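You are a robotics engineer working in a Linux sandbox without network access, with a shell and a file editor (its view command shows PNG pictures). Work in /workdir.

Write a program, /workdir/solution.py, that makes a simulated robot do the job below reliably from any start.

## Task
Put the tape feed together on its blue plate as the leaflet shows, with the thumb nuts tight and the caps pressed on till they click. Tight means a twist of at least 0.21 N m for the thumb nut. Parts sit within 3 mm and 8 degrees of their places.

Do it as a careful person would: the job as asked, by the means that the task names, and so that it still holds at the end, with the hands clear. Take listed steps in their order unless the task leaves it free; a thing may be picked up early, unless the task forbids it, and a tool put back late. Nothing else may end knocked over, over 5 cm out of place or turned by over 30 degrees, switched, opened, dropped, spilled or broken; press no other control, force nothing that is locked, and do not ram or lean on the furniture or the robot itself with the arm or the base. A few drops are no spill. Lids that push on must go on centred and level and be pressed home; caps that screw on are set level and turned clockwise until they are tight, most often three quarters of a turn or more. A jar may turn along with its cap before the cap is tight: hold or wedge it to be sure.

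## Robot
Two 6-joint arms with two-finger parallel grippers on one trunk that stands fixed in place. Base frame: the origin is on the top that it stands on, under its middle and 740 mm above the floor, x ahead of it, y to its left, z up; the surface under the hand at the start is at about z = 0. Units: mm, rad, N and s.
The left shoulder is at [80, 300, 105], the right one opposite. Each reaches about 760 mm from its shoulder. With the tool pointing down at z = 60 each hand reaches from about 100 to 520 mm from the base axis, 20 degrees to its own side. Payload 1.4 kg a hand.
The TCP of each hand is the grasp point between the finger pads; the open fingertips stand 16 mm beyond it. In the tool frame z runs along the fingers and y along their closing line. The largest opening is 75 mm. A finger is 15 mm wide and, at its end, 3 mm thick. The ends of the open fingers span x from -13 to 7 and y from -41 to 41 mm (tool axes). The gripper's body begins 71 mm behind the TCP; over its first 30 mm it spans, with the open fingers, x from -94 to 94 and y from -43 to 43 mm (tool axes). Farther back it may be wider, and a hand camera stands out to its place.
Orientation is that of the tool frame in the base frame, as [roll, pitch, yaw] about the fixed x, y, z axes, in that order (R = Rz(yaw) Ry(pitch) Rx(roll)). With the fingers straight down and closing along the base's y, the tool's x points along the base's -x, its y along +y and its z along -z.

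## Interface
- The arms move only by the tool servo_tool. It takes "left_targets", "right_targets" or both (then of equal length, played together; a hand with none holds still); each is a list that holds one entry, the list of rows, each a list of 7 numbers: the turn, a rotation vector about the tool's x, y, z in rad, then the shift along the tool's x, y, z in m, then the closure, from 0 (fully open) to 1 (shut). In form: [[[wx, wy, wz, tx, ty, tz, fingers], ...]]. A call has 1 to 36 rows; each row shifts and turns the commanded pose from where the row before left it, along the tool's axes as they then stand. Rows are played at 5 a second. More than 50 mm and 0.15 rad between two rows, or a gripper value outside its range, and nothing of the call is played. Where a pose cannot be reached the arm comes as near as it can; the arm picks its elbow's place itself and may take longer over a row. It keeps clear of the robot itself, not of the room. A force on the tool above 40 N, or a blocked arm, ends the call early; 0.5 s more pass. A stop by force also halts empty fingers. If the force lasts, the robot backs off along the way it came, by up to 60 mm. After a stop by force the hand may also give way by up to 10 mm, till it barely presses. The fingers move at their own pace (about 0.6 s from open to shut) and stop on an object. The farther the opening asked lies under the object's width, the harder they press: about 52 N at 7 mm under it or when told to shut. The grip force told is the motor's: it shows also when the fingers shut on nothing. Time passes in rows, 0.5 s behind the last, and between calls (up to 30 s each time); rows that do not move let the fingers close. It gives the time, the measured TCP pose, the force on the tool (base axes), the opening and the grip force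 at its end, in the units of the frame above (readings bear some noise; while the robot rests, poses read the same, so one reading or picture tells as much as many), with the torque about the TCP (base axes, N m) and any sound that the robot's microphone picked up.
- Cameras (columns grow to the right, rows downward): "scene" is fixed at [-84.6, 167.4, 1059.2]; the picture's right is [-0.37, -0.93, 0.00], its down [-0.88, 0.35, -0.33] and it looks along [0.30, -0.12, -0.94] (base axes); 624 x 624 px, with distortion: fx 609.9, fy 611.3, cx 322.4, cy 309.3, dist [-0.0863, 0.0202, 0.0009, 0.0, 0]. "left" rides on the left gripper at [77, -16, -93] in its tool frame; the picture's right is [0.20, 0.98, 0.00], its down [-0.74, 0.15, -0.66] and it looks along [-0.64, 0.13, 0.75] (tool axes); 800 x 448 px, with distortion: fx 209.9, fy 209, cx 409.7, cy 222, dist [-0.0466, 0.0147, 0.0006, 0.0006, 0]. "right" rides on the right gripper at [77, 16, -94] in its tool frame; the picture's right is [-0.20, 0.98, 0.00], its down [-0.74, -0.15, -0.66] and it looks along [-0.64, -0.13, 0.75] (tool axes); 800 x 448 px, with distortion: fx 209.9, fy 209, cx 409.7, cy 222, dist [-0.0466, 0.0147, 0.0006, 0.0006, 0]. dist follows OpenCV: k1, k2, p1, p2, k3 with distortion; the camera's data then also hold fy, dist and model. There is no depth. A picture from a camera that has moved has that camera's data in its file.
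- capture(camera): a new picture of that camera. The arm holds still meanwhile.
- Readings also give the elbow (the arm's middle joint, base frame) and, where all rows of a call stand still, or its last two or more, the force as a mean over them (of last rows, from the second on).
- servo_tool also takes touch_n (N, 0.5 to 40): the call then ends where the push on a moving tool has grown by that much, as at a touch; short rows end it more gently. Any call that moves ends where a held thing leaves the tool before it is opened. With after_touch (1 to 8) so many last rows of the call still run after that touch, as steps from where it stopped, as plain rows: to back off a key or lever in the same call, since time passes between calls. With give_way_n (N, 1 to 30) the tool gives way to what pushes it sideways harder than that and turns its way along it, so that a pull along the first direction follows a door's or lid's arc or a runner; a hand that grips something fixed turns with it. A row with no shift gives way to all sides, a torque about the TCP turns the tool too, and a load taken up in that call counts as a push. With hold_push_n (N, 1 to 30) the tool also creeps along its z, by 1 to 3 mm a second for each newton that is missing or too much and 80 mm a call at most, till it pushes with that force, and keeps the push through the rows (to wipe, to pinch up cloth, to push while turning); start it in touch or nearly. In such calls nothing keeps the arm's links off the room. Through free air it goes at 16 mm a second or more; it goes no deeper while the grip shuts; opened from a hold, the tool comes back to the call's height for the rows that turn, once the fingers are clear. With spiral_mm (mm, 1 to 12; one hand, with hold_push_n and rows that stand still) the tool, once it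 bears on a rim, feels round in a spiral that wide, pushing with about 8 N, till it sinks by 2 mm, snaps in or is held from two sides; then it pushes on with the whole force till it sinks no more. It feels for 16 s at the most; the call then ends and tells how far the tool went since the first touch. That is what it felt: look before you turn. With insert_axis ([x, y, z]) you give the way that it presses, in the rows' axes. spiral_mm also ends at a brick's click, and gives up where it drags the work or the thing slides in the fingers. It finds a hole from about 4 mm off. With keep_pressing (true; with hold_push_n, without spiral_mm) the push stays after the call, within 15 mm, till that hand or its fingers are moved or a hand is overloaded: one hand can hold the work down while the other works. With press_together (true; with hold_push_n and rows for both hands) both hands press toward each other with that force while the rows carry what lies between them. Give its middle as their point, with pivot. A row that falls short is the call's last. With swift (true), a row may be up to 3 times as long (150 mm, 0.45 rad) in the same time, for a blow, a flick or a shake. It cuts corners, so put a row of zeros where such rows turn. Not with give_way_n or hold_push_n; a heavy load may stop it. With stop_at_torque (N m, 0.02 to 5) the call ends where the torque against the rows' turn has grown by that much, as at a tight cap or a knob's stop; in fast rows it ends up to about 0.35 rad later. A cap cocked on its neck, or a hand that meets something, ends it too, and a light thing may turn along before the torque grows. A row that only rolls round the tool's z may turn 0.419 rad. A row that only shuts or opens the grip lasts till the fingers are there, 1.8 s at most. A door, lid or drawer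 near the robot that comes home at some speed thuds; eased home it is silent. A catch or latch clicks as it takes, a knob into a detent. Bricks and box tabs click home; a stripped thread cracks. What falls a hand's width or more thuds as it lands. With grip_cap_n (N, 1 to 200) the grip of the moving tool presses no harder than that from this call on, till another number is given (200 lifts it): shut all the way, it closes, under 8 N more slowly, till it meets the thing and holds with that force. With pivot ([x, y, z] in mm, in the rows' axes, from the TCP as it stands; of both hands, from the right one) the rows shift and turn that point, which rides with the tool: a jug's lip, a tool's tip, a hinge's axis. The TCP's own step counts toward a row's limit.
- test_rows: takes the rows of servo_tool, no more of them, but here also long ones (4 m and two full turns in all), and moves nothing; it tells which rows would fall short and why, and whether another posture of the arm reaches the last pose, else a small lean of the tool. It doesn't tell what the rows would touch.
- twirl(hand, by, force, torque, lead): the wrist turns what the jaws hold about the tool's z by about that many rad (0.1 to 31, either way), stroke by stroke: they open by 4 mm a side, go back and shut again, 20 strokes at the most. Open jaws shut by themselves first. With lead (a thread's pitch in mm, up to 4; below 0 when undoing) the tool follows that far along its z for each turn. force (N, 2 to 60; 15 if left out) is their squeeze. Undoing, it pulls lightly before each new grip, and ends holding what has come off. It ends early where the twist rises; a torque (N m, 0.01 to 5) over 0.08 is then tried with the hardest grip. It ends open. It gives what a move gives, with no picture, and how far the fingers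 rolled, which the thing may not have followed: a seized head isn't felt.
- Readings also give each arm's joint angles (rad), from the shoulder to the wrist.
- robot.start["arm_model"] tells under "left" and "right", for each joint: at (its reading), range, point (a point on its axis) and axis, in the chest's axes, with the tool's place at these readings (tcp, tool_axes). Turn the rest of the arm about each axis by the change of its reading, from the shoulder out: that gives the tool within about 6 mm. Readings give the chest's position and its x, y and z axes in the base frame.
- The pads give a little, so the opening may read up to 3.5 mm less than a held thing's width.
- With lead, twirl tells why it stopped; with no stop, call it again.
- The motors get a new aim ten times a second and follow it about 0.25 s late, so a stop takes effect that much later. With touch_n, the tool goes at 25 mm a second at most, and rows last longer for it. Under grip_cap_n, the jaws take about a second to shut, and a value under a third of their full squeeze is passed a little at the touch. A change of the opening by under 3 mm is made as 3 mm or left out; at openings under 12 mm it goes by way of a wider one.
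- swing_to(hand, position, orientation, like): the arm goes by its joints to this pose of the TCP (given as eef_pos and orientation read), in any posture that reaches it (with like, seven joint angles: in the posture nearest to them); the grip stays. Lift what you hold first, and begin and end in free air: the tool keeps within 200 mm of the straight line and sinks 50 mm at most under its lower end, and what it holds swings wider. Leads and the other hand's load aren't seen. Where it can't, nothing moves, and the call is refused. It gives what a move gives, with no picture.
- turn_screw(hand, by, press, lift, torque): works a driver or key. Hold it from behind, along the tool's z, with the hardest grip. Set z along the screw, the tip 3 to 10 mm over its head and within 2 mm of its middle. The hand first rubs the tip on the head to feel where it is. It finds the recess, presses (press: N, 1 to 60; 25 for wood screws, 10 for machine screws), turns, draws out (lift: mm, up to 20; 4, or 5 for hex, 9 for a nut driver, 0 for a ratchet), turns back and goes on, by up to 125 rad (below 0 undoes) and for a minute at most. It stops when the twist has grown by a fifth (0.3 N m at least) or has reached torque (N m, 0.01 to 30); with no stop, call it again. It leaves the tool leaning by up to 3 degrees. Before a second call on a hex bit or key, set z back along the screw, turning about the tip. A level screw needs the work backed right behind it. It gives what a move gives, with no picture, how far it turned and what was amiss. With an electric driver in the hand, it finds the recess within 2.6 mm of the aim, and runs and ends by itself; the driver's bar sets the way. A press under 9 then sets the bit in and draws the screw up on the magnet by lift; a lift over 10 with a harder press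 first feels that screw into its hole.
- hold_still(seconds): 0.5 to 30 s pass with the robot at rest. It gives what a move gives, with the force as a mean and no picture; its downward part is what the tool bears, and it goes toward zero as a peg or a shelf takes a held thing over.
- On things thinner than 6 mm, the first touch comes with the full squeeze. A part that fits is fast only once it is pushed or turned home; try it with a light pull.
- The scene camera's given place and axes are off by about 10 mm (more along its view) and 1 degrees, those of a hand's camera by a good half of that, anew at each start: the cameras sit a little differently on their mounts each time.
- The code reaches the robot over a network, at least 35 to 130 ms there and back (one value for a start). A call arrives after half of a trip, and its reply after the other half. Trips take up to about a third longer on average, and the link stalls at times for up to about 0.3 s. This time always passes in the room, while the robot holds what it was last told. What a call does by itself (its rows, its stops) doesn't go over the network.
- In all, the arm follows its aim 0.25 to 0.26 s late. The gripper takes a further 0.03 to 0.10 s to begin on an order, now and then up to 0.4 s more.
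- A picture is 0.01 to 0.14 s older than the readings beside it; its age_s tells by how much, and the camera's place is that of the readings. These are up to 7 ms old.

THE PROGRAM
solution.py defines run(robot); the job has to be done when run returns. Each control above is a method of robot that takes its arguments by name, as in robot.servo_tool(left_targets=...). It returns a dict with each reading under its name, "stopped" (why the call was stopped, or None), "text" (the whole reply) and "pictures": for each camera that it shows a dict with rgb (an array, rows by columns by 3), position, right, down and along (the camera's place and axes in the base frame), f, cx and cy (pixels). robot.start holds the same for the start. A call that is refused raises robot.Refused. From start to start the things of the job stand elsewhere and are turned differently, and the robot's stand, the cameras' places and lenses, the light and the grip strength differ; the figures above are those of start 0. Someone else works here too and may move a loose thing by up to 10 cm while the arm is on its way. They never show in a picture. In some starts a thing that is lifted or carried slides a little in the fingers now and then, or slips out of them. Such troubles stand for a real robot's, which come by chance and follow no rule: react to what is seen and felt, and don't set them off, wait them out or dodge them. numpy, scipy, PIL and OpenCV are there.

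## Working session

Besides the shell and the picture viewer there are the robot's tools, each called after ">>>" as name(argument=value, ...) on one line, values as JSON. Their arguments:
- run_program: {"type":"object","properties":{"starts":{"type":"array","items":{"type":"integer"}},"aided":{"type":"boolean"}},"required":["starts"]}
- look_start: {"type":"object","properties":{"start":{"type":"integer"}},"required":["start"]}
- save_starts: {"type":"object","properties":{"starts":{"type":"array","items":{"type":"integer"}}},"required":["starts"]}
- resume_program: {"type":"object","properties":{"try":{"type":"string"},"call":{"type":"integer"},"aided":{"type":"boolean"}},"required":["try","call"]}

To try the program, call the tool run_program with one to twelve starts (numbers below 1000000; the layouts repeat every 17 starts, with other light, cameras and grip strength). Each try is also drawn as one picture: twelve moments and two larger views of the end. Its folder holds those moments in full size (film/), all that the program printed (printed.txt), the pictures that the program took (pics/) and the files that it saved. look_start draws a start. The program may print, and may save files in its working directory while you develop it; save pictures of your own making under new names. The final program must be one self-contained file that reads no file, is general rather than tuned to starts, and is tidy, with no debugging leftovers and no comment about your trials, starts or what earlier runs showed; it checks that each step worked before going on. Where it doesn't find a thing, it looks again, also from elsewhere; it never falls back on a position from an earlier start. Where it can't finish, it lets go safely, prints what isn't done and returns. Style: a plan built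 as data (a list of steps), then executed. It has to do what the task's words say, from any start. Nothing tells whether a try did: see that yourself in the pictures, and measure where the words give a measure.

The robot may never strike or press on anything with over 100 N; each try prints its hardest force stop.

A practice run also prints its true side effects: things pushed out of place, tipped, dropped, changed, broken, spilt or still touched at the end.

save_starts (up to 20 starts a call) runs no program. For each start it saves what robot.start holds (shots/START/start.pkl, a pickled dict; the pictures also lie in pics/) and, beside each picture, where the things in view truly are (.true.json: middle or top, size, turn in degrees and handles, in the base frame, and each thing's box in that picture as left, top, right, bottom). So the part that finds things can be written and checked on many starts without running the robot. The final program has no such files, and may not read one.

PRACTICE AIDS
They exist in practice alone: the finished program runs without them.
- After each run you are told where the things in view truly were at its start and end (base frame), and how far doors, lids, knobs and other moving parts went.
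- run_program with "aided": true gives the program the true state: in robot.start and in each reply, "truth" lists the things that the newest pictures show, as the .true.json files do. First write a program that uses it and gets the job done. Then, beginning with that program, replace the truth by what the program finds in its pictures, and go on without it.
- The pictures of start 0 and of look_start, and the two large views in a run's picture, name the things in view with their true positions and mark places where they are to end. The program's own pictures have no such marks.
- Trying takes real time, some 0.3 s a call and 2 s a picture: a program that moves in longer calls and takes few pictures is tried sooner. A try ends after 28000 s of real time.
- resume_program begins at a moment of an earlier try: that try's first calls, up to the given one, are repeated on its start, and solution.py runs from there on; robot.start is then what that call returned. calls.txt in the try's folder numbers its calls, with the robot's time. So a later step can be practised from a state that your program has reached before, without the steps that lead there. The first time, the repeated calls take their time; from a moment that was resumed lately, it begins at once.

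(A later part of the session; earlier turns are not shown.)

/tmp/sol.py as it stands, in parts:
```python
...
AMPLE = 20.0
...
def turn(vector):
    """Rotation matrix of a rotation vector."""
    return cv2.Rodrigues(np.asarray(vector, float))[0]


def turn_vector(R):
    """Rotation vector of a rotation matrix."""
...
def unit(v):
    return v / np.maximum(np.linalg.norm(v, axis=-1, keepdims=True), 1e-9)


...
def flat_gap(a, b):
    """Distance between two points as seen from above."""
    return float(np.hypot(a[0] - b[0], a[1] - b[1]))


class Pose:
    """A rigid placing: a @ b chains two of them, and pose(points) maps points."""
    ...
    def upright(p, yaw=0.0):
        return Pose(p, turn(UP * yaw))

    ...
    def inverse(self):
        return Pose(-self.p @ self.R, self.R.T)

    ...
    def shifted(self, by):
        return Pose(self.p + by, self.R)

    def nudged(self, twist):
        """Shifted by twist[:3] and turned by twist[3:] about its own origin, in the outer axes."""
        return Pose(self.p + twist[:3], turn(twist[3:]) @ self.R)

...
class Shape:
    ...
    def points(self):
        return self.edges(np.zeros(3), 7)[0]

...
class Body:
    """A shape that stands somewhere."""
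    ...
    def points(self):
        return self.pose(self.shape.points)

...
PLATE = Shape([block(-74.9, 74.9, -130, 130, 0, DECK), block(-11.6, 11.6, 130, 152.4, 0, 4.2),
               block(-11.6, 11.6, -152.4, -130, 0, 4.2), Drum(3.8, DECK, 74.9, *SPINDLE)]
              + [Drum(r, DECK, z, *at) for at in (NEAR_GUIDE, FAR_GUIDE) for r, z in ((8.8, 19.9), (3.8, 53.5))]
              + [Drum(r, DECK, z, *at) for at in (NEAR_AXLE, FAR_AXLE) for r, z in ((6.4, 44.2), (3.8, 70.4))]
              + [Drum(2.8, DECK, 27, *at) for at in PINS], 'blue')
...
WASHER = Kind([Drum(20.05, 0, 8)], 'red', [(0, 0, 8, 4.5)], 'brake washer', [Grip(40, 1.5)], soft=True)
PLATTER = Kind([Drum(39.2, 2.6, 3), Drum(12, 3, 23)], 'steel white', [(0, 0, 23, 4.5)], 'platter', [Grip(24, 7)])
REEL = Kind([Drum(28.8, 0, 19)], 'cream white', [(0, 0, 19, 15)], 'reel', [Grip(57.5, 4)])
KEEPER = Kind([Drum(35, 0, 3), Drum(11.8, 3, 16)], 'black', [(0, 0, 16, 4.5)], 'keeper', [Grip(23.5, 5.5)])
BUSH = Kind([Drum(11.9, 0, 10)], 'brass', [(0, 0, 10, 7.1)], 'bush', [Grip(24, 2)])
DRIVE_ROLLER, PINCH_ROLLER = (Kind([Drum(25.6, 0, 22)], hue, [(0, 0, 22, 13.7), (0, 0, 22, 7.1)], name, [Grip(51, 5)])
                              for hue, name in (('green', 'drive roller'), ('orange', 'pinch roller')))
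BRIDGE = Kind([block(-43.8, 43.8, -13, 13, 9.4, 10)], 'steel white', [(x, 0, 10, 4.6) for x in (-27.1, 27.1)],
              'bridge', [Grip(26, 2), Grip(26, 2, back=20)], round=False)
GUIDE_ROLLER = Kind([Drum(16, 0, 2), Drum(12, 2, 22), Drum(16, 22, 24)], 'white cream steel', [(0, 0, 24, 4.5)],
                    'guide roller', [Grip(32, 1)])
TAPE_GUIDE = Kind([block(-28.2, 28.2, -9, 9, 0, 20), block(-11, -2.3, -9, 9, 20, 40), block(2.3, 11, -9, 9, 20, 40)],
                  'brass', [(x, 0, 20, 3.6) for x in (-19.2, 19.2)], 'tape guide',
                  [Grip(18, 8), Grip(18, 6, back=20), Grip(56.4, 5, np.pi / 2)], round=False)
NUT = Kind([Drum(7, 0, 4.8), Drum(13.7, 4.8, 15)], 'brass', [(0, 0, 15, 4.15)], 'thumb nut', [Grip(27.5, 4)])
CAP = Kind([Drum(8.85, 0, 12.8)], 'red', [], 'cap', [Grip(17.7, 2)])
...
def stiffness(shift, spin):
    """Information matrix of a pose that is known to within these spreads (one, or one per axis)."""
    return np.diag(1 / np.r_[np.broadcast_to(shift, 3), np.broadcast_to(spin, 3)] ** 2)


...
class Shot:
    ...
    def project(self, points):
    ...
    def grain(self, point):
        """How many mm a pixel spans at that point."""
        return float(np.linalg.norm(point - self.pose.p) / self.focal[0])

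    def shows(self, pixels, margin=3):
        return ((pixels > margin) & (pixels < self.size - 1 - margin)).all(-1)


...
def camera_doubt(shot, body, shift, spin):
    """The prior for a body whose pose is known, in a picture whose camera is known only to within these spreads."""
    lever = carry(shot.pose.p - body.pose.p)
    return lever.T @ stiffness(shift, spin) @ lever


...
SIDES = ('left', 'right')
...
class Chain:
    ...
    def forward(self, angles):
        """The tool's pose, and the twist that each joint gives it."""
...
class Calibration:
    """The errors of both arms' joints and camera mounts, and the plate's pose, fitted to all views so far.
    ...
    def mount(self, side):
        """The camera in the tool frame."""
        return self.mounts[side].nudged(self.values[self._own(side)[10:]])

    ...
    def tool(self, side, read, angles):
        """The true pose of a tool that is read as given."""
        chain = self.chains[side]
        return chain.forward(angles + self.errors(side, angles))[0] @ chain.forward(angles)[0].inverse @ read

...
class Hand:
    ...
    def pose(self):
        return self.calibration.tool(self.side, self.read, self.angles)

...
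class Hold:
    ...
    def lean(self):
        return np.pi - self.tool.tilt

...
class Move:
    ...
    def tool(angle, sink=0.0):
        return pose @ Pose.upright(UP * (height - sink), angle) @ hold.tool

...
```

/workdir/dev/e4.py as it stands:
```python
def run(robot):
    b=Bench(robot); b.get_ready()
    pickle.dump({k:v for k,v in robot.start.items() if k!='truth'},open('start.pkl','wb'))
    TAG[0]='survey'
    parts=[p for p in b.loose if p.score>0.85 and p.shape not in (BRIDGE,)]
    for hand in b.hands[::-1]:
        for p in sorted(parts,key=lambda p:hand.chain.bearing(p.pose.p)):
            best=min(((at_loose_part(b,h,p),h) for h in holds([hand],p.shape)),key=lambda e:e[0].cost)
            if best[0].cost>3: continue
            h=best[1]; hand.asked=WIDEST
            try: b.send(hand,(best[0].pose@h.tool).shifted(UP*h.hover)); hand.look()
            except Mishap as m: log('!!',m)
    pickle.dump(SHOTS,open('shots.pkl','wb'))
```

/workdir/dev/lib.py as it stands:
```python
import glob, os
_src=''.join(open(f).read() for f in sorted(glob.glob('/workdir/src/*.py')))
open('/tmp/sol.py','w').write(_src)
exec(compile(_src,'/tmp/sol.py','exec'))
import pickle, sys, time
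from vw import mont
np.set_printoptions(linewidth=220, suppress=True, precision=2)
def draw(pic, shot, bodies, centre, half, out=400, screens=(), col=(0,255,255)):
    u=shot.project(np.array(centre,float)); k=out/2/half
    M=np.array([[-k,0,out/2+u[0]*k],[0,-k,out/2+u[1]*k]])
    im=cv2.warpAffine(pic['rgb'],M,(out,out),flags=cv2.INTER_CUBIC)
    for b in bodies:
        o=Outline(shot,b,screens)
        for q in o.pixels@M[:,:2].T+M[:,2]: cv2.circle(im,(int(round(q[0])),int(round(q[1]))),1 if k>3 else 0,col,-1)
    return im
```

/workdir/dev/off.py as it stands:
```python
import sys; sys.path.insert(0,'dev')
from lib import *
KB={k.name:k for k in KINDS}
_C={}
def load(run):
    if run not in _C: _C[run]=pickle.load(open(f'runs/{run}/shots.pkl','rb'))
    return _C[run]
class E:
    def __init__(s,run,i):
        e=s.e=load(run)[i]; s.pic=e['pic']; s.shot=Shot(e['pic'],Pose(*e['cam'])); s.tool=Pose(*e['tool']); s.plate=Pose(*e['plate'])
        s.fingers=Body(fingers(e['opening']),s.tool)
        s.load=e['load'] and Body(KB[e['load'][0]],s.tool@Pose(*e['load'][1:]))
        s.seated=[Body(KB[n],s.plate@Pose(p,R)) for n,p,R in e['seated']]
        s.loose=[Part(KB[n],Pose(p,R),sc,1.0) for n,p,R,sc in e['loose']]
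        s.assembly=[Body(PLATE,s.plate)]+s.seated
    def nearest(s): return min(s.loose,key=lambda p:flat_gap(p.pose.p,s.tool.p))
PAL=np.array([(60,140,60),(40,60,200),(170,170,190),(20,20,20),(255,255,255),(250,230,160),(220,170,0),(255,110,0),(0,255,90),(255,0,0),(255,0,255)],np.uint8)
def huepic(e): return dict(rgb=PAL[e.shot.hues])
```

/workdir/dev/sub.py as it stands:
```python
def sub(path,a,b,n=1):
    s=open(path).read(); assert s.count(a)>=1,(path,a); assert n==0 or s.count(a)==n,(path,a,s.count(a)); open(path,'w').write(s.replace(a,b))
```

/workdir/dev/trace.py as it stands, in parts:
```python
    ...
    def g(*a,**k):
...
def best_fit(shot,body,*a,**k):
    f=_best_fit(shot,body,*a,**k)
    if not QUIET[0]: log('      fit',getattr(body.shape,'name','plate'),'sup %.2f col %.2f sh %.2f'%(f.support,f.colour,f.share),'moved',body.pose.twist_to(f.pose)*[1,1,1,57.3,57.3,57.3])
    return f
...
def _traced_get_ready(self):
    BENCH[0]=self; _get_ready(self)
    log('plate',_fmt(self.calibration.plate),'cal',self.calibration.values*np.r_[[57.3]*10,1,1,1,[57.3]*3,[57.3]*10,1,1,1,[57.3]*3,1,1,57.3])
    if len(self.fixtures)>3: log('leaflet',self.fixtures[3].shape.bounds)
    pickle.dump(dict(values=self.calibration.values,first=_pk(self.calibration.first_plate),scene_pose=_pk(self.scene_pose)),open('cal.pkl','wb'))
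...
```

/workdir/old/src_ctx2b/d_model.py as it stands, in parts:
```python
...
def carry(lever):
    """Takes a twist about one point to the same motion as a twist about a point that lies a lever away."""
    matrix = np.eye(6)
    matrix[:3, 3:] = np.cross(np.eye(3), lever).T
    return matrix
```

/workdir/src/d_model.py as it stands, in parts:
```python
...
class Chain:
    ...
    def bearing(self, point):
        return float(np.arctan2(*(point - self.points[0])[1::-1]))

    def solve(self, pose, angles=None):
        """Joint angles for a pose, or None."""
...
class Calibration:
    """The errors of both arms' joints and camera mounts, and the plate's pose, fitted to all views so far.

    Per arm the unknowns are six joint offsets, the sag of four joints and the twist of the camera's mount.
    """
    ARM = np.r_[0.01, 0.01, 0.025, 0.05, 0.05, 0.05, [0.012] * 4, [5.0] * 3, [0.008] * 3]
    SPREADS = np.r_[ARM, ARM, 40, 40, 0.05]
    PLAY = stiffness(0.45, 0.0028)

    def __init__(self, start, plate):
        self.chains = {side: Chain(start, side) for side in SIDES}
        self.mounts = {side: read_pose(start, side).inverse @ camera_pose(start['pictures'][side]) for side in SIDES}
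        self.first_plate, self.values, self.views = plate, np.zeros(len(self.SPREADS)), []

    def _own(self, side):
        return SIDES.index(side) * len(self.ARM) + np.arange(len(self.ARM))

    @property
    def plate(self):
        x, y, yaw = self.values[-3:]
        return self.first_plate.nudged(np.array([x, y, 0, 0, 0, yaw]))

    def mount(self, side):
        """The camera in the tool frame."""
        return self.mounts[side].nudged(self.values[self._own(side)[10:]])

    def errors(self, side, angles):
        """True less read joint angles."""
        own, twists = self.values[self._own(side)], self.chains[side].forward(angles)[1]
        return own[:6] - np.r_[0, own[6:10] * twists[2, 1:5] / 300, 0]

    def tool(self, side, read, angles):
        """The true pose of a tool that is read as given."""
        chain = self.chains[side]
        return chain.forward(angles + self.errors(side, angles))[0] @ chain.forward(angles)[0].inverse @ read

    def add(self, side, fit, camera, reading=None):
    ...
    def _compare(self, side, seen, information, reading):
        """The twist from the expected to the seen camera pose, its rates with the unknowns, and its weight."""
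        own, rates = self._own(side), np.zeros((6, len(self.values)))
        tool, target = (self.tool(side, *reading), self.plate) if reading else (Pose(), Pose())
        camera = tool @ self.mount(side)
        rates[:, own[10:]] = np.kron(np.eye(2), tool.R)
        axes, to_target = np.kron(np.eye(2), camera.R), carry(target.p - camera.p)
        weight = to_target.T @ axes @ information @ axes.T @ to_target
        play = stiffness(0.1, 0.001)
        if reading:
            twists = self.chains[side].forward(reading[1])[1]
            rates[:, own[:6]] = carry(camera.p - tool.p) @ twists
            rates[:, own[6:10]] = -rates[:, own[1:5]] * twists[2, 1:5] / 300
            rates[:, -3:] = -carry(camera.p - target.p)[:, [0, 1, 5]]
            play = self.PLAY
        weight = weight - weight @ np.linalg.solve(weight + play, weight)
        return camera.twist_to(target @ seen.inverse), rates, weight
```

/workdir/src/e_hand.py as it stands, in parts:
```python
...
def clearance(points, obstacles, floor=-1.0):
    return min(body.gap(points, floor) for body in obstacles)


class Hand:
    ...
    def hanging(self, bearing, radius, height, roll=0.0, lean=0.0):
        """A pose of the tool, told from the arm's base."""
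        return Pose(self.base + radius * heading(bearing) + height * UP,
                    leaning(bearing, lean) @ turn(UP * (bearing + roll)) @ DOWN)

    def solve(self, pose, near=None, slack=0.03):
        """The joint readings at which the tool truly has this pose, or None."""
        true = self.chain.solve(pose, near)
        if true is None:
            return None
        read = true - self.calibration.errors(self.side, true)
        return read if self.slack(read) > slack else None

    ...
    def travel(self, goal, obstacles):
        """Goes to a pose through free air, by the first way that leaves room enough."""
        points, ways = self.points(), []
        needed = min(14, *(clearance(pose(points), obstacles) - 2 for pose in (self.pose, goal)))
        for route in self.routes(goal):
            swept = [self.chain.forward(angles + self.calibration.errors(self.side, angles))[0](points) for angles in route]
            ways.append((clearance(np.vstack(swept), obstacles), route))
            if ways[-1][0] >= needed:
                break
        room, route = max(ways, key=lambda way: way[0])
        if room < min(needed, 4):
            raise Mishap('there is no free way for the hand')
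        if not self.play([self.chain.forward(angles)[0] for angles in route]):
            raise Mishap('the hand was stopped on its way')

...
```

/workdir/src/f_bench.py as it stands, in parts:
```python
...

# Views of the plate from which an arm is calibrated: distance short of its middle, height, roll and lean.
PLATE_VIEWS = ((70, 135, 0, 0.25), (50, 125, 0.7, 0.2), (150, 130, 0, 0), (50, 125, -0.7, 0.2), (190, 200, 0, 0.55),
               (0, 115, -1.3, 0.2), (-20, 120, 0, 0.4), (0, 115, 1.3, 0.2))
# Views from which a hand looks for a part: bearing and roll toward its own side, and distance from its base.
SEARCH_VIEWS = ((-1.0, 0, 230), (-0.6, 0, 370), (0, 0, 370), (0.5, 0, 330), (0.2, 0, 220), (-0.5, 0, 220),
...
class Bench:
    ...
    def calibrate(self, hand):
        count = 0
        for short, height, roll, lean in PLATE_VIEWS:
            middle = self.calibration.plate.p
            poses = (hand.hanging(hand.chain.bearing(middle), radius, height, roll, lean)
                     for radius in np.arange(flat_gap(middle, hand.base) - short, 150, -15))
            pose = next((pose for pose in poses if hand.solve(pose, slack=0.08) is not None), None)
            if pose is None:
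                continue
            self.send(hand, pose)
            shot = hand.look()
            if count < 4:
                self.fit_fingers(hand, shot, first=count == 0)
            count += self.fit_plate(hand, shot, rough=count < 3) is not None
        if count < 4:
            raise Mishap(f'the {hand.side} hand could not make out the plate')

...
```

```bash
cd /workdir && cat > dev/t20.py <<'EOF'
import sys; sys.path.insert(0,'dev')
from off import *
KN={'brake washer':WASHER,'reel platter':PLATTER,'small tape reel':REEL,'keeper disc':KEEPER,'roller bush':BUSH,'roller bridge':BRIDGE,'thumb nut':NUT,'post cap':CAP,'drive roller':DRIVE_ROLLER,'pinch roller':PINCH_ROLLER,'guide roller':GUIDE_ROLLER,'tape guide':TAPE_GUIDE}
for run in sys.argv[1:]:
    L=load(run); T={}
    for r in L:
        for t in r['truth'] or []:
            if t['name'] in KN: T[t['name'],round(t['centre'][0]/5),round(t['centre'][1]/5)]=t
    obs=[]; last=E(run,len(L)-1)
    for i,r in enumerate(L):
        e=E(run,i); scr=[e.fingers]+e.assembly
        for p in last.loose:
            if e.shot.grain(p.middle)>1.25 or not e.shot.shows(e.shot.project(p.middle),30): continue
            t=min(T.values(),key=lambda t:flat_gap(t['centre'],p.pose.p))
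            if KN[t['name']] is not p.shape or flat_gap(t['centre'],p.pose.p)>30: continue
            f=best_fit(e.shot,p,stiffness([15,15,15],[0.015,0.015,0.2]),scr,20)
            if f.support>0.8 and f.share>0.85 and f.colour>0.6:
                c=e.shot.pose; loc=np.kron(np.eye(2),c.R.T); s=c.inverse@f.pose
                obs.append(dict(i=i,side=r['side'],name=p.shape.name,seen=(s.p,s.R),info=loc@f.information@loc.T,true=(np.r_[t['centre'][:2],0],f.pose.yaw),read=r['read'],angles=r['angles']))
                if r['tag']=='survey' and flat_gap(e.tool.p,p.pose.p)<40: print(run,i,r['side'],'%-13s'%p.shape.name,np.array(t['centre'][:2]),'err',f.pose.p-np.r_[t['centre'][:2],0],'q',r['angles'])
        if r['tag']=='cal':
            pl=Body(PLATE,Pose(*L[-1]['plate']))
            f=best_fit(e.shot,pl,camera_doubt(e.shot,pl,25,0.06),[e.fingers],40); f=best_fit(e.shot,pl,camera_doubt(e.shot,pl,25,0.06),[e.fingers],12,f.pose)
            c=e.shot.pose; loc=np.kron(np.eye(2),c.R.T); s=c.inverse@f.pose
            if f.support>0.7: obs.append(dict(i=i,side=r['side'],name='plate',seen=(s.p,s.R),info=loc@f.information@loc.T,true=(np.array([364.8,20,0]),0.0),read=r['read'],angles=r['angles']))
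    pickle.dump(obs,open(f'/tmp/obs_{run}.pkl','wb')); print(len(obs))
EOF
python dev/t20.py 017_start3 017_start0; grep 'plate \[' runs/017_start*/log.txt
```

```text
017_start3 16 right bush          [ 276. -360.] err [ -4.41 -15.33   1.85] q [-0.32  0.    2.05  1.07  1.51  0.09]
017_start3 17 right pinch roller  [ 455. -312.] err [ -3.23 -16.79  -1.83] q [-0.07  0.66  1.15  1.29  1.51  0.1 ]
017_start3 18 right cap           [ 361. -249.] err [ -1.85 -13.77   0.11] q [0.12 0.29 1.71 1.13 1.5  0.1 ]
017_start3 19 right guide roller  [ 242. -252.] err [ -0.7  -11.93   0.28] q [ 0.2  -0.15  2.19  1.09  1.5   0.09]
017_start3 20 right bush          [ 364. -182.] err [ -1.21 -12.45   0.17] q [0.34 0.36 1.61 1.13 1.5  0.1 ]
017_start3 22 right tape guide    [ 203. -112.] err [-0.68 -6.8   1.58] q [0.88 0.03 2.02 1.08 1.52 0.22]
017_start3 23 right platter       [340. 235.] err [ 2.99 -7.98  4.73] q [1.07 0.99 0.62 0.91 1.52 0.11]
017_start3 24 right drive roller  [198. -25.] err [ 1.19 -5.12  2.31] q [1.09 0.29 1.71 1.11 1.52 0.09]
017_start3 25 right guide roller  [190.  38.] err [ 1.69 -3.83  0.39] q [1.19 0.5  1.42 1.19 1.51 0.1 ]
017_start3 26 right keeper        [203. 241.] err [ 2.91 -3.37  7.17] q [1.3  0.9  0.77 0.98 1.52 0.1 ]
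017_start3 30 left tape guide    [ 203. -112.] err [-2.02 -9.92  4.79] q [1.19 0.79 0.94 1.35 1.61 0.35]
017_start3 31 left drive roller  [198. -25.] err [  1.2  -10.35   3.7 ] q [ 1.15  0.54  1.36  1.3   1.56 -0.04]
017_start3 32 left guide roller  [190.  38.] err [  3.52 -10.31   2.61] q [ 1.12  0.29  1.71  1.2   1.56 -0.27]
017_start3 33 left bush          [ 364. -182.] err [ -3.3  -14.03   4.78] q [ 0.98  0.86  0.88  0.86  1.55 -0.07]
017_start3 35 left keeper        [203. 241.] err [ 8.84 -4.19  1.53] q [ 0.38 -0.23  2.25  1.17  1.56 -0.05]
017_start3 36 left thumb nut     [469. 180.] err [  7.14 -11.32  -3.92] q [ 0.27  0.73  1.03  1.29  1.56 -0.05]
017_start3 38 left thumb nut     [494. 262.] err [  9.05 -11.44  -4.77] q [ 0.08  0.79  0.94  1.33  1.56 -0.05]
017_start3 39 left brake washer  [465. 323.] err [ 10.93 -11.3   -4.39] q [-0.06  0.63  1.2   1.25  1.56 -0.05]
76
017_start0 16 right pinch roller  [ 417. -405.] err [10.55 -2.17 -1.96] q [-0.27  0.64  1.2   1.35  1.59  0.06]
017_start0 17 right thumb nut     [ 479. -277.] err [12.74 -2.15 -2.23] q [ 0.15  0.72  1.06  1.4   1.6  -1.17]
017_start0 19 right guide roller  [ 425. -146.] err [13.31 -2.05 -4.32] q [0.28 0.61 1.26 1.33 1.59 1.28]
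017_start0 20 right thumb nut     [ 340. -162.] err [13.11 -0.41 -0.48] q [0.44 0.39 1.59 1.22 1.59 0.08]
017_start0 21 right cap           [ 215. -201.] err [13.16 -0.84  1.37] q [ 0.53 -0.11  2.15  1.16  1.59  0.05]
017_start0 22 right drive roller  [477. -39.] err [14.55 -0.63 -1.36] q [0.58 0.86 0.79 1.29 1.86 0.86]
017_start0 23 right bush          [ 260. -160.] err [12.89 -0.58 -0.2 ] q [0.58 0.11 1.93 1.17 1.61 0.06]
017_start0 24 right thumb nut     [ 191. -109.] err [15.03  0.81 -0.66] q [0.93 0.06 1.99 1.15 1.61 0.05]
017_start0 25 right guide roller  [214.  27.] err [13.1   0.95  1.61] q [1.1  0.54 1.36 1.28 1.6  0.06]
017_start0 26 right bush          [111.  37.] err [15.01  1.63  4.46] q [1.4  0.45 1.51 1.25 1.61 0.05]
017_start0 27 right brake washer  [114. 108.] err [13.18  2.5   3.91] q [1.42 0.61 1.23 1.23 1.6  0.06]
017_start0 28 left bush          [111.  37.] err [14.92 -3.07  3.04] q [1.33 0.19 1.85 1.16 1.57 0.01]
017_start0 29 left cap           [ 215. -201.] err [14.86 -0.29  4.57] q [1.25 0.95 0.65 1.23 1.56 0.02]
017_start0 30 left brake washer  [114. 108.] err [13.6  -4.52  0.61] q [ 1.23 -0.07  2.13  1.15  1.57  0.  ]
017_start0 31 left thumb nut     [ 191. -109.] err [14.54 -1.11  3.4 ] q [1.24 0.72 1.06 1.29 1.57 0.02]
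017_start0 32 left bush          [ 260. -160.] err [12.35 -1.79  2.21] q [1.14 0.79 0.96 1.11 1.57 0.02]
017_start0 33 left guide roller  [214.  27.] err [15.31 -3.51 -0.73] q [1.02 0.38 1.6  1.21 1.57 0.01]
017_start0 34 left thumb nut     [ 340. -162.] err [15.7  -3.34  0.49] q [ 0.99  0.88  0.81  1.05  1.45 -0.23]
017_start0 35 left drive roller  [477. -39.] err [15.59 -2.31  0.84] q [0.69 0.9  0.78 1.06 1.7  0.25]
017_start0 36 left reel          [453. 189.] err [13.5  -1.    0.81] q [0.24 0.67 1.16 1.28 1.64 0.52]
017_start0 37 left keeper        [464. 294.] err [13.3   0.06  0.64] q [0.01 0.66 1.17 1.26 1.59 0.03]
017_start0 38 left platter       [285. 305.] err [11.94  0.7   5.29] q [-0.02  0.08  1.97  1.16  1.58  0.03]
93
runs/017_start0/log.txt:    65 plate [380.1  19.3   0. ] yaw 0.00 cal [-0.1  0.  -1.  -2.2 -0.1 -0.7  0.2 -0.1  0.2 -0.2  0.7  6.5  6.  -0.   0.2  0.3 -0.7 -0.1 -0.7 -2.1 -1.8 -3.2  0.3 -0.2  0.5  0.2  1.4 -2.6  6.6 -0.5 -0.2  0.4 19.1  5.3  0. ]
runs/017_start3/log.txt:    66 plate [368.8   9.2   0. ] yaw -0.02 cal [  1.8   0.3  -0.5  -1.9   1.2   3.3   0.   -0.    0.4  -0.5  -3.9  -1.2  -1.6   0.4   0.1   0.3  -0.1   0.5  -1.    1.7   3.5  -5.6   0.1  -0.    0.5  -0.3   2.    1.6  -4.   -0.4  -0.   -0.2 -14.5  -7.7   0.1]
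```

```bash
cd /workdir && cat > dev/t21.py <<'EOF'
import sys; sys.path.insert(0,'dev')
from off import *
from scipy.optimize import least_squares
def fitmodel(run,groups,verbose=True):
    obs=pickle.load(open(f'/tmp/obs_{run}.pkl','rb')); start=pickle.load(open(f'runs/{run}/start.pkl','rb')); cal=pickle.load(open(f'runs/{run}/cal.pkl','rb'))
    C=Calibration(start,Pose(*cal['first'])); C.values=cal['values']
    G={'gauge':[30,30,0.05],'tilt':[0.03,0.03,5]}
    for s in SIDES:
        G[s+'off']=[0.03,0.03,0.03,0.08,0.08,0.08]; G[s+'sag']=[0.015]*4; G[s+'mount']=[0.5]*3+[0.003]*3
        G[s+'base']=[5,5,5,0.02,0.02]; G[s+'gain']=[0.02]*6; G[s+'link']=[3]*3; G[s+'grip']=[3]*3+[0.02]*3
    G={k:v for k,v in G.items() if any(k.endswith(g) for g in groups)}
    sp=np.concatenate([v for v in G.values()]); keys=list(G); cuts=np.cumsum([len(G[k]) for k in keys])[:-1]
    pre=[]
    for o in obs:
        ch=C.chains[o['side']]; at,tw=ch.forward(o['angles']); pre.append((at.inverse@Pose(*o['read']),tw[2,1:5]/300))
    def res(x,raw=False):
        P=dict(zip(keys,np.split(x*sp,cuts))); g=lambda k,n: P.get(k,np.zeros(n)); out=[]; cache={}
        W=Pose([*g('gauge',3)[:2],g('tilt',3)[2]],turn([*g('tilt',3)[:2],g('gauge',3)[2]]))
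        for o,(rest,sag) in zip(obs,pre):
            s=o['side']; ch=C.chains[s]; q=o['angles']
            if o['i'] not in cache:
                qq=q+g(s+'off',6)-np.r_[0,g(s+'sag',4)*sag,0]+g(s+'gain',6)*(q-ch.home)
                b=g(s+'base',5); B=Pose(ch.points[0]+b[:3],turn([*b[3:],0]))@Pose(-ch.points[0])
                tool,tw=ch.forward(qq)
                l=g(s+'link',3); ax=tw[3:].T
                # links: lengthen upper arm, forearm, wrist
                pts=[]; R,shift=np.eye(3),np.zeros(3)
                for axis,point,angle in zip(ch.axes,ch.points,qq-ch.home):
                    pts.append(R@point+shift); R=R@turn(axis*angle); shift=pts[-1]-R@point
                tool=tool.shifted(sum(l[k]*unit(pts[k+2]-pts[k+1]) for k in range(3)))
                cache[o['i']]=W@B@tool@rest@Pose().nudged(g(s+'grip',6))@C.mount(s).nudged(g(s+'mount',6))
            cam=cache[o['i']]; got=cam@Pose(*o['seen']); true=Pose.upright(o['true'][0],0.0)
            d=got.p-true.p
            if o['name']=='plate': r=np.r_[d/0.8,turn_vector(got.R)/0.004]
            else:
                v=unit(got.p-cam.p); r=(d-0.6*v*(d@v))/0.9
            out.append(d if raw else r)
        return out if raw else np.r_[np.concatenate(out),x]
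    r=least_squares(res,np.zeros(len(sp)),loss='soft_l1',f_scale=2,max_nfev=12)
    d=np.array(res(r.x,True))
    print(run,groups,'cost %.0f'%r.cost,'rms',np.sqrt((d**2).mean(0)))
    if verbose:
        for k,v in zip(keys,np.split(r.x*sp,cuts)):
            if not k.endswith('mount'): print('    ',k,np.where(np.array(G[k])<0.1,v*57.3,v))
base=['gauge','off','sag','mount']
if __name__=='__main__':
  for run in sys.argv[1:]:
    for extra in ([],['tilt'],['base'],['gain'],['link'],['tilt','gain'],['tilt','base','gain','link']): fitmodel(run,base+extra,extra in (['tilt'],['tilt','base','gain','link']))
EOF
(python dev/t21.py 017_start3 > /tmp/a.txt & python dev/t21.py 017_start0 > /tmp/b.txt; wait); cat /tmp/a.txt /tmp/b.txt
```

```text
017_start3 ['gauge', 'off', 'sag', 'mount'] cost 261 rms [1.67 1.54 2.95]
017_start3 ['gauge', 'off', 'sag', 'mount', 'tilt'] cost 126 rms [1.41 1.47 1.34]
     gauge [1.68 4.2  1.3 ]
     tilt [ 0.12 -1.52 -1.96]
     leftoff [ 1.6   1.    0.26 -2.05 -0.04  2.97]
     leftsag [ 0.12 -0.45  0.94 -0.27]
     rightoff [-0.6   0.72  0.76  1.35  2.48 -5.52]
     rightsag [ 0.4  -0.93  1.51  0.06]
017_start3 ['gauge', 'off', 'sag', 'mount', 'base'] cost 100 rms [1.2  1.45 1.32]
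017_start3 ['gauge', 'off', 'sag', 'mount', 'gain'] cost 235 rms [1.44 1.55 2.99]
017_start3 ['gauge', 'off', 'sag', 'mount', 'link'] cost 255 rms [1.7  1.52 2.88]
017_start3 ['gauge', 'off', 'sag', 'mount', 'tilt', 'gain'] cost 99 rms [1.29 1.44 1.33]
017_start3 ['gauge', 'off', 'sag', 'mount', 'tilt', 'base', 'gain', 'link'] cost 89 rms [1.21 1.43 1.28]
     gauge [1.24 4.2  0.97]
     tilt [ 0.29 -1.33 -2.71]
     leftoff [ 1.2   1.05 -0.03 -1.8   0.07  2.87]
     leftsag [ 0.13 -0.44  0.86 -0.08]
     leftbase [-1.46 -1.75 -0.98 -0.17 -0.2 ]
     leftgain [-0.03  0.42  0.47 -0.05  0.44  0.2 ]
     leftlink [-0.98 -0.15 -1.36]
     rightoff [-0.31  1.67 -1.28  2.52  2.56 -5.63]
     rightsag [ 0.09 -0.05  0.52  0.04]
     rightbase [ 1.44  1.86 -1.66  0.11 -0.51]
     rightgain [-0.02  0.67  0.47 -0.24 -1.49  0.12]
     rightlink [-2.1   1.47 -1.02]
017_start0 ['gauge', 'off', 'sag', 'mount'] cost 196 rms [1.73 1.08 2.17]
017_start0 ['gauge', 'off', 'sag', 'mount', 'tilt'] cost 132 rms [1.68 1.1  1.55]
     gauge [-11.63  -0.28   0.08]
     tilt [-0.21 -0.93 -1.1 ]
     leftoff [ 0.05  0.14 -0.06 -2.29 -0.26 -0.68]
     leftsag [ 0.45 -0.65  0.63 -0.49]
     rightoff [-0.9   0.27  0.28 -2.41 -2.37 -3.1 ]
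     rightsag [ 0.38 -0.77  1.32  0.69]
017_start0 ['gauge', 'off', 'sag', 'mount', 'base'] cost 118 rms [1.59 1.03 1.6 ]
017_start0 ['gauge', 'off', 'sag', 'mount', 'gain'] cost 174 rms [1.71 1.04 2.18]
017_start0 ['gauge', 'off', 'sag', 'mount', 'link'] cost 191 rms [1.74 1.05 2.15]
017_start0 ['gauge', 'off', 'sag', 'mount', 'tilt', 'gain'] cost 112 rms [1.61 1.05 1.57]
017_start0 ['gauge', 'off', 'sag', 'mount', 'tilt', 'base', 'gain', 'link'] cost 109 rms [1.57 1.04 1.55]
     gauge [-11.75  -0.21  -0.13]
     tilt [-0.   -0.77 -1.32]
     leftoff [-0.33  0.49 -0.27 -2.41 -0.37 -0.62]
     leftsag [ 0.13 -0.07  0.5  -0.35]
     leftbase [-0.28  1.36  0.22 -0.31 -0.14]
     leftgain [ 0.27  0.61  0.25 -0.1   0.15 -0.13]
     leftlink [-0.16  1.53 -0.17]
     rightoff [-0.52  1.13 -1.17 -1.84 -2.46 -3.04]
     rightsag [-0.22  0.12  0.19  0.5 ]
     rightbase [-0.06 -1.36 -1.55 -0.18 -0.25]
     rightgain [-0.19  0.54  0.05 -0.36  0.14 -0.06]
     rightlink [-0.04  1.99 -0.32]
```

```bash
cd /workdir && python - <<'EOF'
import sys; sys.path.insert(0,'dev')
from sub import sub
sub('dev/t21.py',"    if verbose:\n","    if verbose=='obs': return [(o['name'],o['side'],x,np.linalg.norm(o['seen'][0])) for o,x in zip(obs,d)]\n    if verbose:\n")
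EOF
cat > dev/t22.py <<'EOF'
import sys; sys.path.insert(0,'dev')
from t21 import *
R=[]
for run in ('017_start3','017_start0'): R+=fitmodel(run,base+['tilt','base','gain'],'obs')
for n in sorted({r[0] for r in R}):
    z=np.array([r[2][2] for r in R if r[0]==n and r[3]<230]); print('%-14s'%n,len(z),'z %.1f +- %.1f'%(z.mean(),z.std()) if len(z) else '')
EOF
python dev/t22.py
```

```text
017_start3 ['gauge', 'off', 'sag', 'mount', 'tilt', 'base', 'gain'] cost 91 rms [1.22 1.44 1.32]
017_start0 ['gauge', 'off', 'sag', 'mount', 'tilt', 'base', 'gain'] cost 110 rms [1.59 1.04 1.59]
brake washer   8 z -0.9 +- 0.8
bridge         5 z -0.4 +- 0.6
bush           22 z -0.1 +- 1.4
cap            9 z 1.2 +- 0.6
drive roller   9 z -0.2 +- 0.6
guide roller   11 z -1.9 +- 1.0
keeper         4 z 0.6 +- 0.4
pinch roller   2 z -0.2 +- 0.7
plate          12 z -0.1 +- 0.3
platter        2 z 2.8 +- 2.0
reel           1 z 0.9 +- 0.0
tape guide     8 z -0.8 +- 0.6
thumb nut      18 z -1.7 +- 1.1
```

```bash
cd /workdir && python - <<'EOF'
import sys; sys.path.insert(0,'dev')
from sub import sub
p='src/d_model.py'
sub(p,'''    """The errors of both arms' joints and camera mounts, and the plate's pose, fitted to all views so far.

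    Per arm the unknowns are six joint offsets, the sag of four joints and the twist of the camera's mount.
    """
    ARM = np.r_[0.01, 0.01, 0.025, 0.05, 0.05, 0.05, [0.012] * 4, [5.0] * 3, [0.008] * 3]
    SPREADS = np.r_[ARM, ARM, 40, 40, 0.05]
''','''    """The errors of both arms' joints and camera mounts, and the plate's pose, fitted to all views so far.

    Per arm the unknowns are six joint offsets, the sag of four joints and the twist of the camera's mount.
    Then come the height and lean of the robot's stand, and the plate's shift and turn.
    """
    ARM = np.r_[0.015, 0.015, 0.02, 0.05, 0.05, 0.05, [0.012] * 4, [5.0] * 3, [0.008] * 3]
    SPREADS = np.r_[ARM, ARM, 3, 0.02, 0.02, 40, 40, 0.05]
''')
sub(p,'''    def mount(self, side):''','''    @property
    def stand(self):
        """The robot as it truly stands on the top."""
        return Pose().nudged(np.r_[0, 0, self.values[-6:-3], 0])

    def mount(self, side):''')
sub(p,'''    def tool(self, side, read, angles):
        """The true pose of a tool that is read as given."""
        chain = self.chains[side]
        return chain.forward(angles + self.errors(side, angles))[0] @ chain.forward(angles)[0].inverse @ read
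''','''    def forward(self, side, angles):
        """The true pose of a tool at these joint readings."""
        return self.stand @ self.chains[side].forward(angles + self.errors(side, angles))[0]

    def tool(self, side, read, angles):
        """The true pose of a tool that is read as given."""
        return self.forward(side, angles) @ self.chains[side].forward(angles)[0].inverse @ read
''')
sub(p,'''            rates[:, -3:] = -carry''','''            rates[:, -6:-3] = carry(camera.p)[:, 2:5]
            rates[:, -3:] = -carry''')
p='src/e_hand.py'
sub(p,'true = self.chain.solve(pose, near)','true = self.chain.solve(self.calibration.stand.inverse @ pose, near)')
sub(p,'''self.chain.forward(angles + self.calibration.errors(self.side, angles))[0](points) for''','''self.calibration.forward(self.side, angles)(points) for''')
p='src/f_bench.py'
sub(p,'''# Views of the plate from which an arm is calibrated: distance short of its middle, height, roll and lean.
PLATE_VIEWS = ((70, 135, 0, 0.25), (50, 125, 0.7, 0.2), (150, 130, 0, 0), (50, 125, -0.7, 0.2), (190, 200, 0, 0.55),
               (0, 115, -1.3, 0.2), (-20, 120, 0, 0.4), (0, 115, 1.3, 0.2))
''','''# Views of the plate from which an arm is calibrated: swing toward the arm's own side, distance short of the plate's
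# middle, height, roll toward that side, and lean.
PLATE_VIEWS = ((0, 70, 135, 0, 0.25), (0, 50, 125, 0.7, 0.2), (0, 150, 130, 0, 0), (0, 50, 125, -0.7, 0.2),
               (0, 190, 200, 0, 0.55), (0.7, 130, 135, -1.3, 0.15), (0.45, 50, 130, -1.5, 0.2), (0, 0, 115, -1.3, 0.2),
               (0, -20, 120, 0, 0.4), (0, 0, 115, 1.3, 0.2), (-0.4, 110, 130, 1.1, 0.15))
''')
sub(p,'''        for short, height, roll, lean in PLATE_VIEWS:
            middle = self.calibration.plate.p
            poses = (hand.hanging(hand.chain.bearing(middle), radius, height, roll, lean)
                     for radius in np.arange(flat_gap(middle, hand.base) - short, 150, -15))
            pose = next((pose for pose in poses if hand.solve(pose, slack=0.08) is not None), None)
            if pose is None:
                continue
''','''        for swing, short, height, roll, lean in PLATE_VIEWS:
            middle = self.calibration.plate.p
            poses = (hand.hanging(hand.chain.bearing(middle) + swing * hand.outward, radius, height, roll * hand.outward, lean)
                     for radius in np.arange(flat_gap(middle, hand.base) - short, 150, -15))
            pose = next((pose for pose in poses if hand.solve(pose, slack=0.08) is not None), None)
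            if pose is None or clearance(pose(hand.points()), self.fixtures) < AMPLE:
                continue
''')
sub('dev/trace.py',"1,1,1,[57.3]*3,1,1,57.3]","1,1,1,[57.3]*3,1,57.3,57.3,1,1,57.3]")
EOF
grep -n "chain.forward\|chain.solve" src/[e-i]*.py; ./mk.sh dev/trace.py dev/e4.py
```

```text
src/e_hand.py:61:        true = self.chain.solve(self.calibration.stand.inverse @ pose, near)
src/e_hand.py:76:        return self.chain.forward(angles)[0]
src/e_hand.py:163:        poses = [self.command, *(self.chain.forward(angles)[0] for angles in route), self.as_read(then)]
src/e_hand.py:180:        if not self.play([self.chain.forward(angles)[0] for angles in route]):
```

>>> run_program(starts=[3,10], aided=true)

```text
start 3: the program ran to its end; ended at 183 s after 99 calls; force stops 0; side effects: none; picture: runs/018_start3/film.png
truly, at the start (base frame, mm): brake washer middle [465.0, 323.0, 4.0], turned 92.0 degrees; reel platter middle [340.0, 235.0, 12.0], turned -90.0 degrees; small tape reel middle [486.0, 73.0, 10.0], turned -11.0 degrees; keeper disc middle [203.0, 241.0, 8.0], turned 171.0 degrees; roller bush middle [276.0, -360.0, 5.0], turned 36.0 degrees; roller bush middle [364.0, -182.0, 5.0], turned 89.0 degrees; drive roller middle [198.0, -25.0, 11.0], turned -7.0 degrees; pinch roller middle [455.0, -312.0, 11.0], turned 171.0 degrees; roller bridge middle [448.0, -147.0, 5.0], turned 91.0 degrees; guide roller middle [190.0, 38.0, 12.0], turned -103.0 degrees; guide roller middle [242.0, -252.0, 12.0], turned -162.0 degrees; tape guide middle [203.0, -112.0, 20.0], turned 45.0 degrees; thumb nut middle [459.0, -87.0, 8.0], turned -133.0 degrees; thumb nut middle [494.0, 262.0, 8.0], turned 110.0 degrees; thumb nut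 middle [469.0, 180.0, 8.0], turned -76.0 degrees; post cap middle [361.0, -249.0, 8.0], turned 53.0 degrees
truly, at the end (base frame, mm): brake washer middle [465.0, 323.0, 4.0], turned 92.0 degrees; reel platter middle [340.0, 235.0, 12.0], turned -90.0 degrees; small tape reel middle [486.0, 73.0, 10.0], turned -11.0 degrees; keeper disc middle [203.0, 241.0, 8.0], turned 171.0 degrees; roller bush middle [276.0, -360.0, 5.0], turned 36.0 degrees; roller bush middle [364.0, -182.0, 5.0], turned 89.0 degrees; drive roller middle [198.0, -25.0, 11.0], turned -7.0 degrees; pinch roller middle [455.0, -312.0, 11.0], turned 171.0 degrees; roller bridge middle [448.0, -147.0, 5.0], turned 91.0 degrees; guide roller middle [190.0, 38.0, 12.0], turned -103.0 degrees; guide roller middle [242.0, -252.0, 12.0], turned -162.0 degrees; tape guide middle [203.0, -112.0, 20.0], turned 45.0 degrees; thumb nut middle [459.0, -87.0, 8.0], turned -133.0 degrees; thumb nut middle [494.0, 262.0, 8.0], turned 110.0 degrees; thumb nut middle [469.0, 180.0, 8.0], turned -76.0 degrees; post cap middle [361.0, -249.0, 8.0], turned 53.0 degrees

start 10: the program ran to its end; ended at 182 s after 91 calls; force stops 0; side effects: none; picture: runs/018_start10/film.png
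truly, at the start (base frame, mm): brake washer middle [218.0, 172.0, 4.0], turned 10.0 degrees; reel platter middle [315.0, 200.0, 12.0], turned -107.0 degrees; small tape reel middle [172.0, 96.0, 10.0], turned 177.0 degrees; keeper disc middle [466.0, 282.0, 8.0], turned 127.0 degrees; roller bush middle [286.0, -323.0, 5.0], turned 32.0 degrees; roller bush middle [520.0, -329.0, 5.0], turned -122.0 degrees; drive roller middle [288.0, -183.0, 11.0], turned 23.0 degrees; pinch roller middle [491.0, 7.0, 11.0], turned 104.0 degrees; roller bridge middle [513.0, -243.0, 5.0], turned -104.0 degrees; guide roller middle [184.0, 14.0, 12.0], turned -121.0 degrees; guide roller middle [501.0, -149.0, 12.0], turned -1.0 degrees; tape guide middle [637.0, -195.0, 20.0], turned 84.0 degrees; thumb nut middle [261.0, 324.0, 8.0], turned -94.0 degrees; thumb nut middle [481.0, 168.0, 8.0], turned 17.0 degrees; thumb nut middle [362.0, -206.0, 8.0], turned -100.0 degrees; post cap middle [381.0, -295.0, 8.0], turned 77.0 degrees
truly, at the end (base frame, mm): brake washer middle [218.0, 172.0, 4.0], turned 10.0 degrees; reel platter middle [315.0, 200.0, 12.0], turned -107.0 degrees; small tape reel middle [172.0, 96.0, 10.0], turned 177.0 degrees; keeper disc middle [466.0, 282.0, 8.0], turned 127.0 degrees; roller bush middle [339.0, -274.0, 5.0], turned 23.0 degrees; roller bush middle [520.0, -329.0, 5.0], turned -122.0 degrees; drive roller middle [288.0, -183.0, 11.0], turned 23.0 degrees; pinch roller middle [491.0, 7.0, 11.0], turned 104.0 degrees; roller bridge middle [513.0, -243.0, 5.0], turned -104.0 degrees; guide roller middle [184.0, 14.0, 12.0], turned -121.0 degrees; guide roller middle [501.0, -149.0, 12.0], turned -1.0 degrees; tape guide middle [637.0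, -195.0, 20.0], turned 84.0 degrees; thumb nut middle [261.0, 324.0, 8.0], turned -94.0 degrees; thumb nut middle [481.0, 168.0, 8.0], turned 17.0 degrees; thumb nut middle [362.0, -206.0, 8.0], turned -100.0 degrees; post cap middle [381.0, -295.0, 8.0], turned 77.0 degrees
```

```bash
cd /workdir && sed -i 's/T=\[\]/T=[]/' dev/t20.py; python dev/t20.py 018_start3 018_start10 | cut -c1-85 | sed 's/018_start//'; grep -h 'plate \[\|leaflet\|!!' runs/018_start*/log.txt;  grep -h 'fit plate' runs/018_start10/log.txt | awk '$1>14' | cut -c1-100 | head -24
```

```text
3 22 right bush          [ 276. -360.] err [ -8.36 -11.2    1.01] q [-0.32 -
3 23 right pinch roller  [ 455. -312.] err [ -7.84 -13.67   0.15] q [-0.07  
3 24 right cap           [ 361. -249.] err [ -7.56 -12.29   1.88] q [0.13 0.
3 25 right guide roller  [ 242. -252.] err [ -6.43 -10.42  -0.27] q [ 0.21 -
3 26 right bush          [ 364. -182.] err [ -7.08 -11.51   0.94] q [0.34 0.
3 28 right thumb nut     [469. 180.] err [ 4.05 -6.79 -1.08] q [ 0.81  1.06 
3 29 right tape guide    [ 203. -112.] err [-4.26 -8.28 -0.07] q [0.88 0.02 
3 30 right platter       [340. 235.] err [ 0.53 -9.34  6.19] q [1.07 0.99 0.
3 31 right drive roller  [198. -25.] err [-2.65 -8.56  0.44] q [1.09 0.29 1.
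3 32 right guide roller  [190.  38.] err [-1.98 -8.95 -0.89] q [1.19 0.49 1.
3 33 right keeper        [203. 241.] err [-0.26 -7.74  1.35] q [1.3  0.89 0.
3 37 left tape guide    [ 203. -112.] err [-6.18 -8.87 -0.05] q [1.19 0.78 0
3 38 left drive roller  [198. -25.] err [-3.57 -8.29  0.48] q [ 1.15  0.53  
3 39 left guide roller  [190.  38.] err [-1.57 -8.86 -0.18] q [ 1.11  0.29  
3 40 left bush          [ 364. -182.] err [ -6.5  -14.38   2.3 ] q [ 0.99  0
3 42 left keeper        [203. 241.] err [ 4.51 -6.56  1.72] q [ 0.38 -0.22  
3 43 left thumb nut     [469. 180.] err [  3.53 -14.22  -0.43] q [ 0.28  0.7
3 45 left thumb nut     [494. 262.] err [  5.66 -15.12  -0.53] q [ 0.08  0.7
3 46 left brake washer  [465. 323.] err [  8.61 -15.35  -0.25] q [-0.06  0.6
97
10 23 right bush          [ 520. -329.] err [-3.01  5.29 -0.51] q [-0.06  0.
10 24 right cap           [ 381. -295.] err [-4.68  5.23  2.49] q [ 0.02  0.
10 25 right thumb nut     [ 362. -206.] err [-2.33  2.05 -0.14] q [ 0.31  0.
10 26 right guide roller  [ 501. -149.] err [-2.01  4.12 -1.18] q [ 0.34  0.
10 27 right drive roller  [ 288. -183.] err [-2.34  4.23 -0.58] q [ 0.48  0.
10 28 right pinch roller  [491.   7.] err [-4.17  3.3  -0.51] q [0.64 0.99 0
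10 29 right platter       [315. 200.] err [-2.91  2.83  1.91] q [ 1.11  1.  
10 30 right guide roller  [184.  14.] err [-2.23  4.48 -0.21] q [ 1.2   0.45
10 31 right brake washer  [218. 172.] err [-3.4   4.04 -0.98] q [ 1.25  0.96
10 32 right reel          [172.  96.] err [-3.33  2.3   3.35] q [ 1.31  0.8 
10 33 left guide roller  [184.  14.] err [-1.34  2.41  0.05] q [1.16 0.31 1.
10 34 left drive roller  [ 288. -183.] err [-1.87  2.14  0.6 ] q [1.13 0.96 
10 35 left reel          [172.  96.] err [-2.05  3.35  1.99] q [1.06 0.03 2.
10 36 left thumb nut     [ 362. -206.] err [ 1.49 -1.64 -2.66] q [1.03 0.92 
10 37 left brake washer  [218. 172.] err [-2.75  2.78 -0.8 ] q [ 0.67 -0.08 
10 38 left pinch roller  [491.   7.] err [-2.03  3.12 -0.36] q [0.59 0.87 0.
10 40 left thumb nut     [481. 168.] err [-2.51  4.   -0.24] q [0.29 0.77 0.
10 41 left keeper        [466. 282.] err [-2.47  0.69  0.3 ] q [0.04 0.75 1.
10 42 left thumb nut     [261. 324.] err [-3.04  3.45 -1.88] q [-0.14 -0.07 
90
    86 plate [362.7  22.7   0. ] yaw -0.00 cal [ -0.    0.2  -0.8   1.7   0.1  -2.6   0.4  -0.4   0.4   0.4  -3.5  -2.3   1.8  -0.2   0.2   0.3  -0.4  -0.6  -0.1   0.9  -1.9   2.1   0.6  -0.3   0.1   0.2   8.5   1.8  -2.8  -0.3  -0.3   0.3  -4.3  -0.1  -0.8 -14.3
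    86 leaflet (array([ 188., -182.,    0.]), array([388., 176., 270.]))
    84 plate [363.7   7.6   0. ] yaw -0.02 cal [  1.8   0.7  -0.1  -2.    0.1   3.1   0.1  -0.2   0.4   0.3  -3.9  -1.2  -1.6   0.4   0.1   0.2  -0.2   0.8  -0.3   1.9   2.9  -5.    0.3  -0.3   0.4   0.6   2.    1.4  -3.9  -0.4  -0.1  -0.2  -2.8   0.2  -1.4 -19.6
    84 leaflet (array([ 185., -218.,    0.]), array([385., 140., 270.]))
    16       fit plate sup 0.87 col 0.91 sh 0.89 moved [-1.7 -1.   0.6 -0.  -0.   0.2]
    20       fit plate sup 0.79 col 0.73 sh 1.00 moved [ 3.4 -0.8 -2.2 -0.   0.1  0.2]
    23       fit plate sup 0.90 col 0.65 sh 0.53 moved [ 3.1  0.1 -3.   0.3  0.2  0.3]
    25       fit plate sup 0.90 col 0.66 sh 0.82 moved [-0.8 -1.3 -1.7  0.2  0.1 -0.3]
    27       fit plate sup 0.87 col 0.92 sh 0.96 moved [ 1.6  0.9  0.1  0.1 -0.2  0. ]
    31       fit plate sup 0.85 col 0.90 sh 1.00 moved [-0.3  0.9 -0.1  0.2  0.2 -0.3]
    35       fit plate sup 0.85 col 0.95 sh 0.89 moved [-0.2 -0.2 -0.   0.1 -0.2 -0.3]
    37       fit plate sup 0.77 col 0.53 sh 0.62 moved [-0.4 -0.6  1.1 -0.2 -0.1  0. ]
    48       fit plate sup 0.85 col 0.91 sh 0.96 moved [ 8.1 -2.4  1.8 -1.4 -2.1  1.8]
    48       fit plate sup 0.85 col 0.91 sh 0.96 moved [ 8.1 -2.4  1.8 -1.4 -2.1  1.8]
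    48       fit plate sup 0.85 col 0.91 sh 0.96 moved [ 8.1 -2.4  1.8 -1.4 -2.1  1.8]
    48       fit plate sup 0.85 col 0.91 sh 0.96 moved [ 8.1 -2.4  1.8 -1.4 -2.1  1.8]
    52       fit plate sup 0.88 col 0.90 sh 0.97 moved [ 0.1  0.2  0.6  0.1 -0.2  0.3]
    52       fit plate sup 0.87 col 0.90 sh 0.97 moved [ 0.1  0.2  0.6  0.1 -0.2  0.3]
    52       fit plate sup 0.87 col 0.90 sh 0.97 moved [ 0.1  0.2  0.6  0.1 -0.2  0.3]
    52       fit plate sup 0.87 col 0.90 sh 0.97 moved [ 0.1  0.2  0.6  0.1 -0.2  0.3]
    55       fit plate sup 0.86 col 0.84 sh 0.75 moved [-1.7  1.   0.2  0.1  0.1 -0.2]
    55       fit plate sup 0.85 col 0.84 sh 0.75 moved [-1.6  1.   0.2  0.1  0.1 -0.2]
    55       fit plate sup 0.85 col 0.84 sh 0.75 moved [-1.7  1.   0.2  0.1  0.1 -0.2]
    55       fit plate sup 0.84 col 0.84 sh 0.75 moved [-1.7  1.   0.2  0.1  0.1 -0.2]
    58       fit plate sup 0.84 col 0.92 sh 0.92 moved [-0.4 -0.4  0.9 -0.2 -0.1  0. ]
    62       fit plate sup 0.81 col 0.74 sh 1.00 moved [-0.6 -0.6 -5.2 -0.3  0.3 -0. ]
    65       fit plate sup 0.88 col 0.62 sh 0.55 moved [-0.   0.8 -2.6 -0.1  0.3 -0.1]
    68       fit plate sup 0.90 col 0.72 sh 0.77 moved [-0.2  0.5 -1.5 -0.1 -0.3 -0.1]
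```

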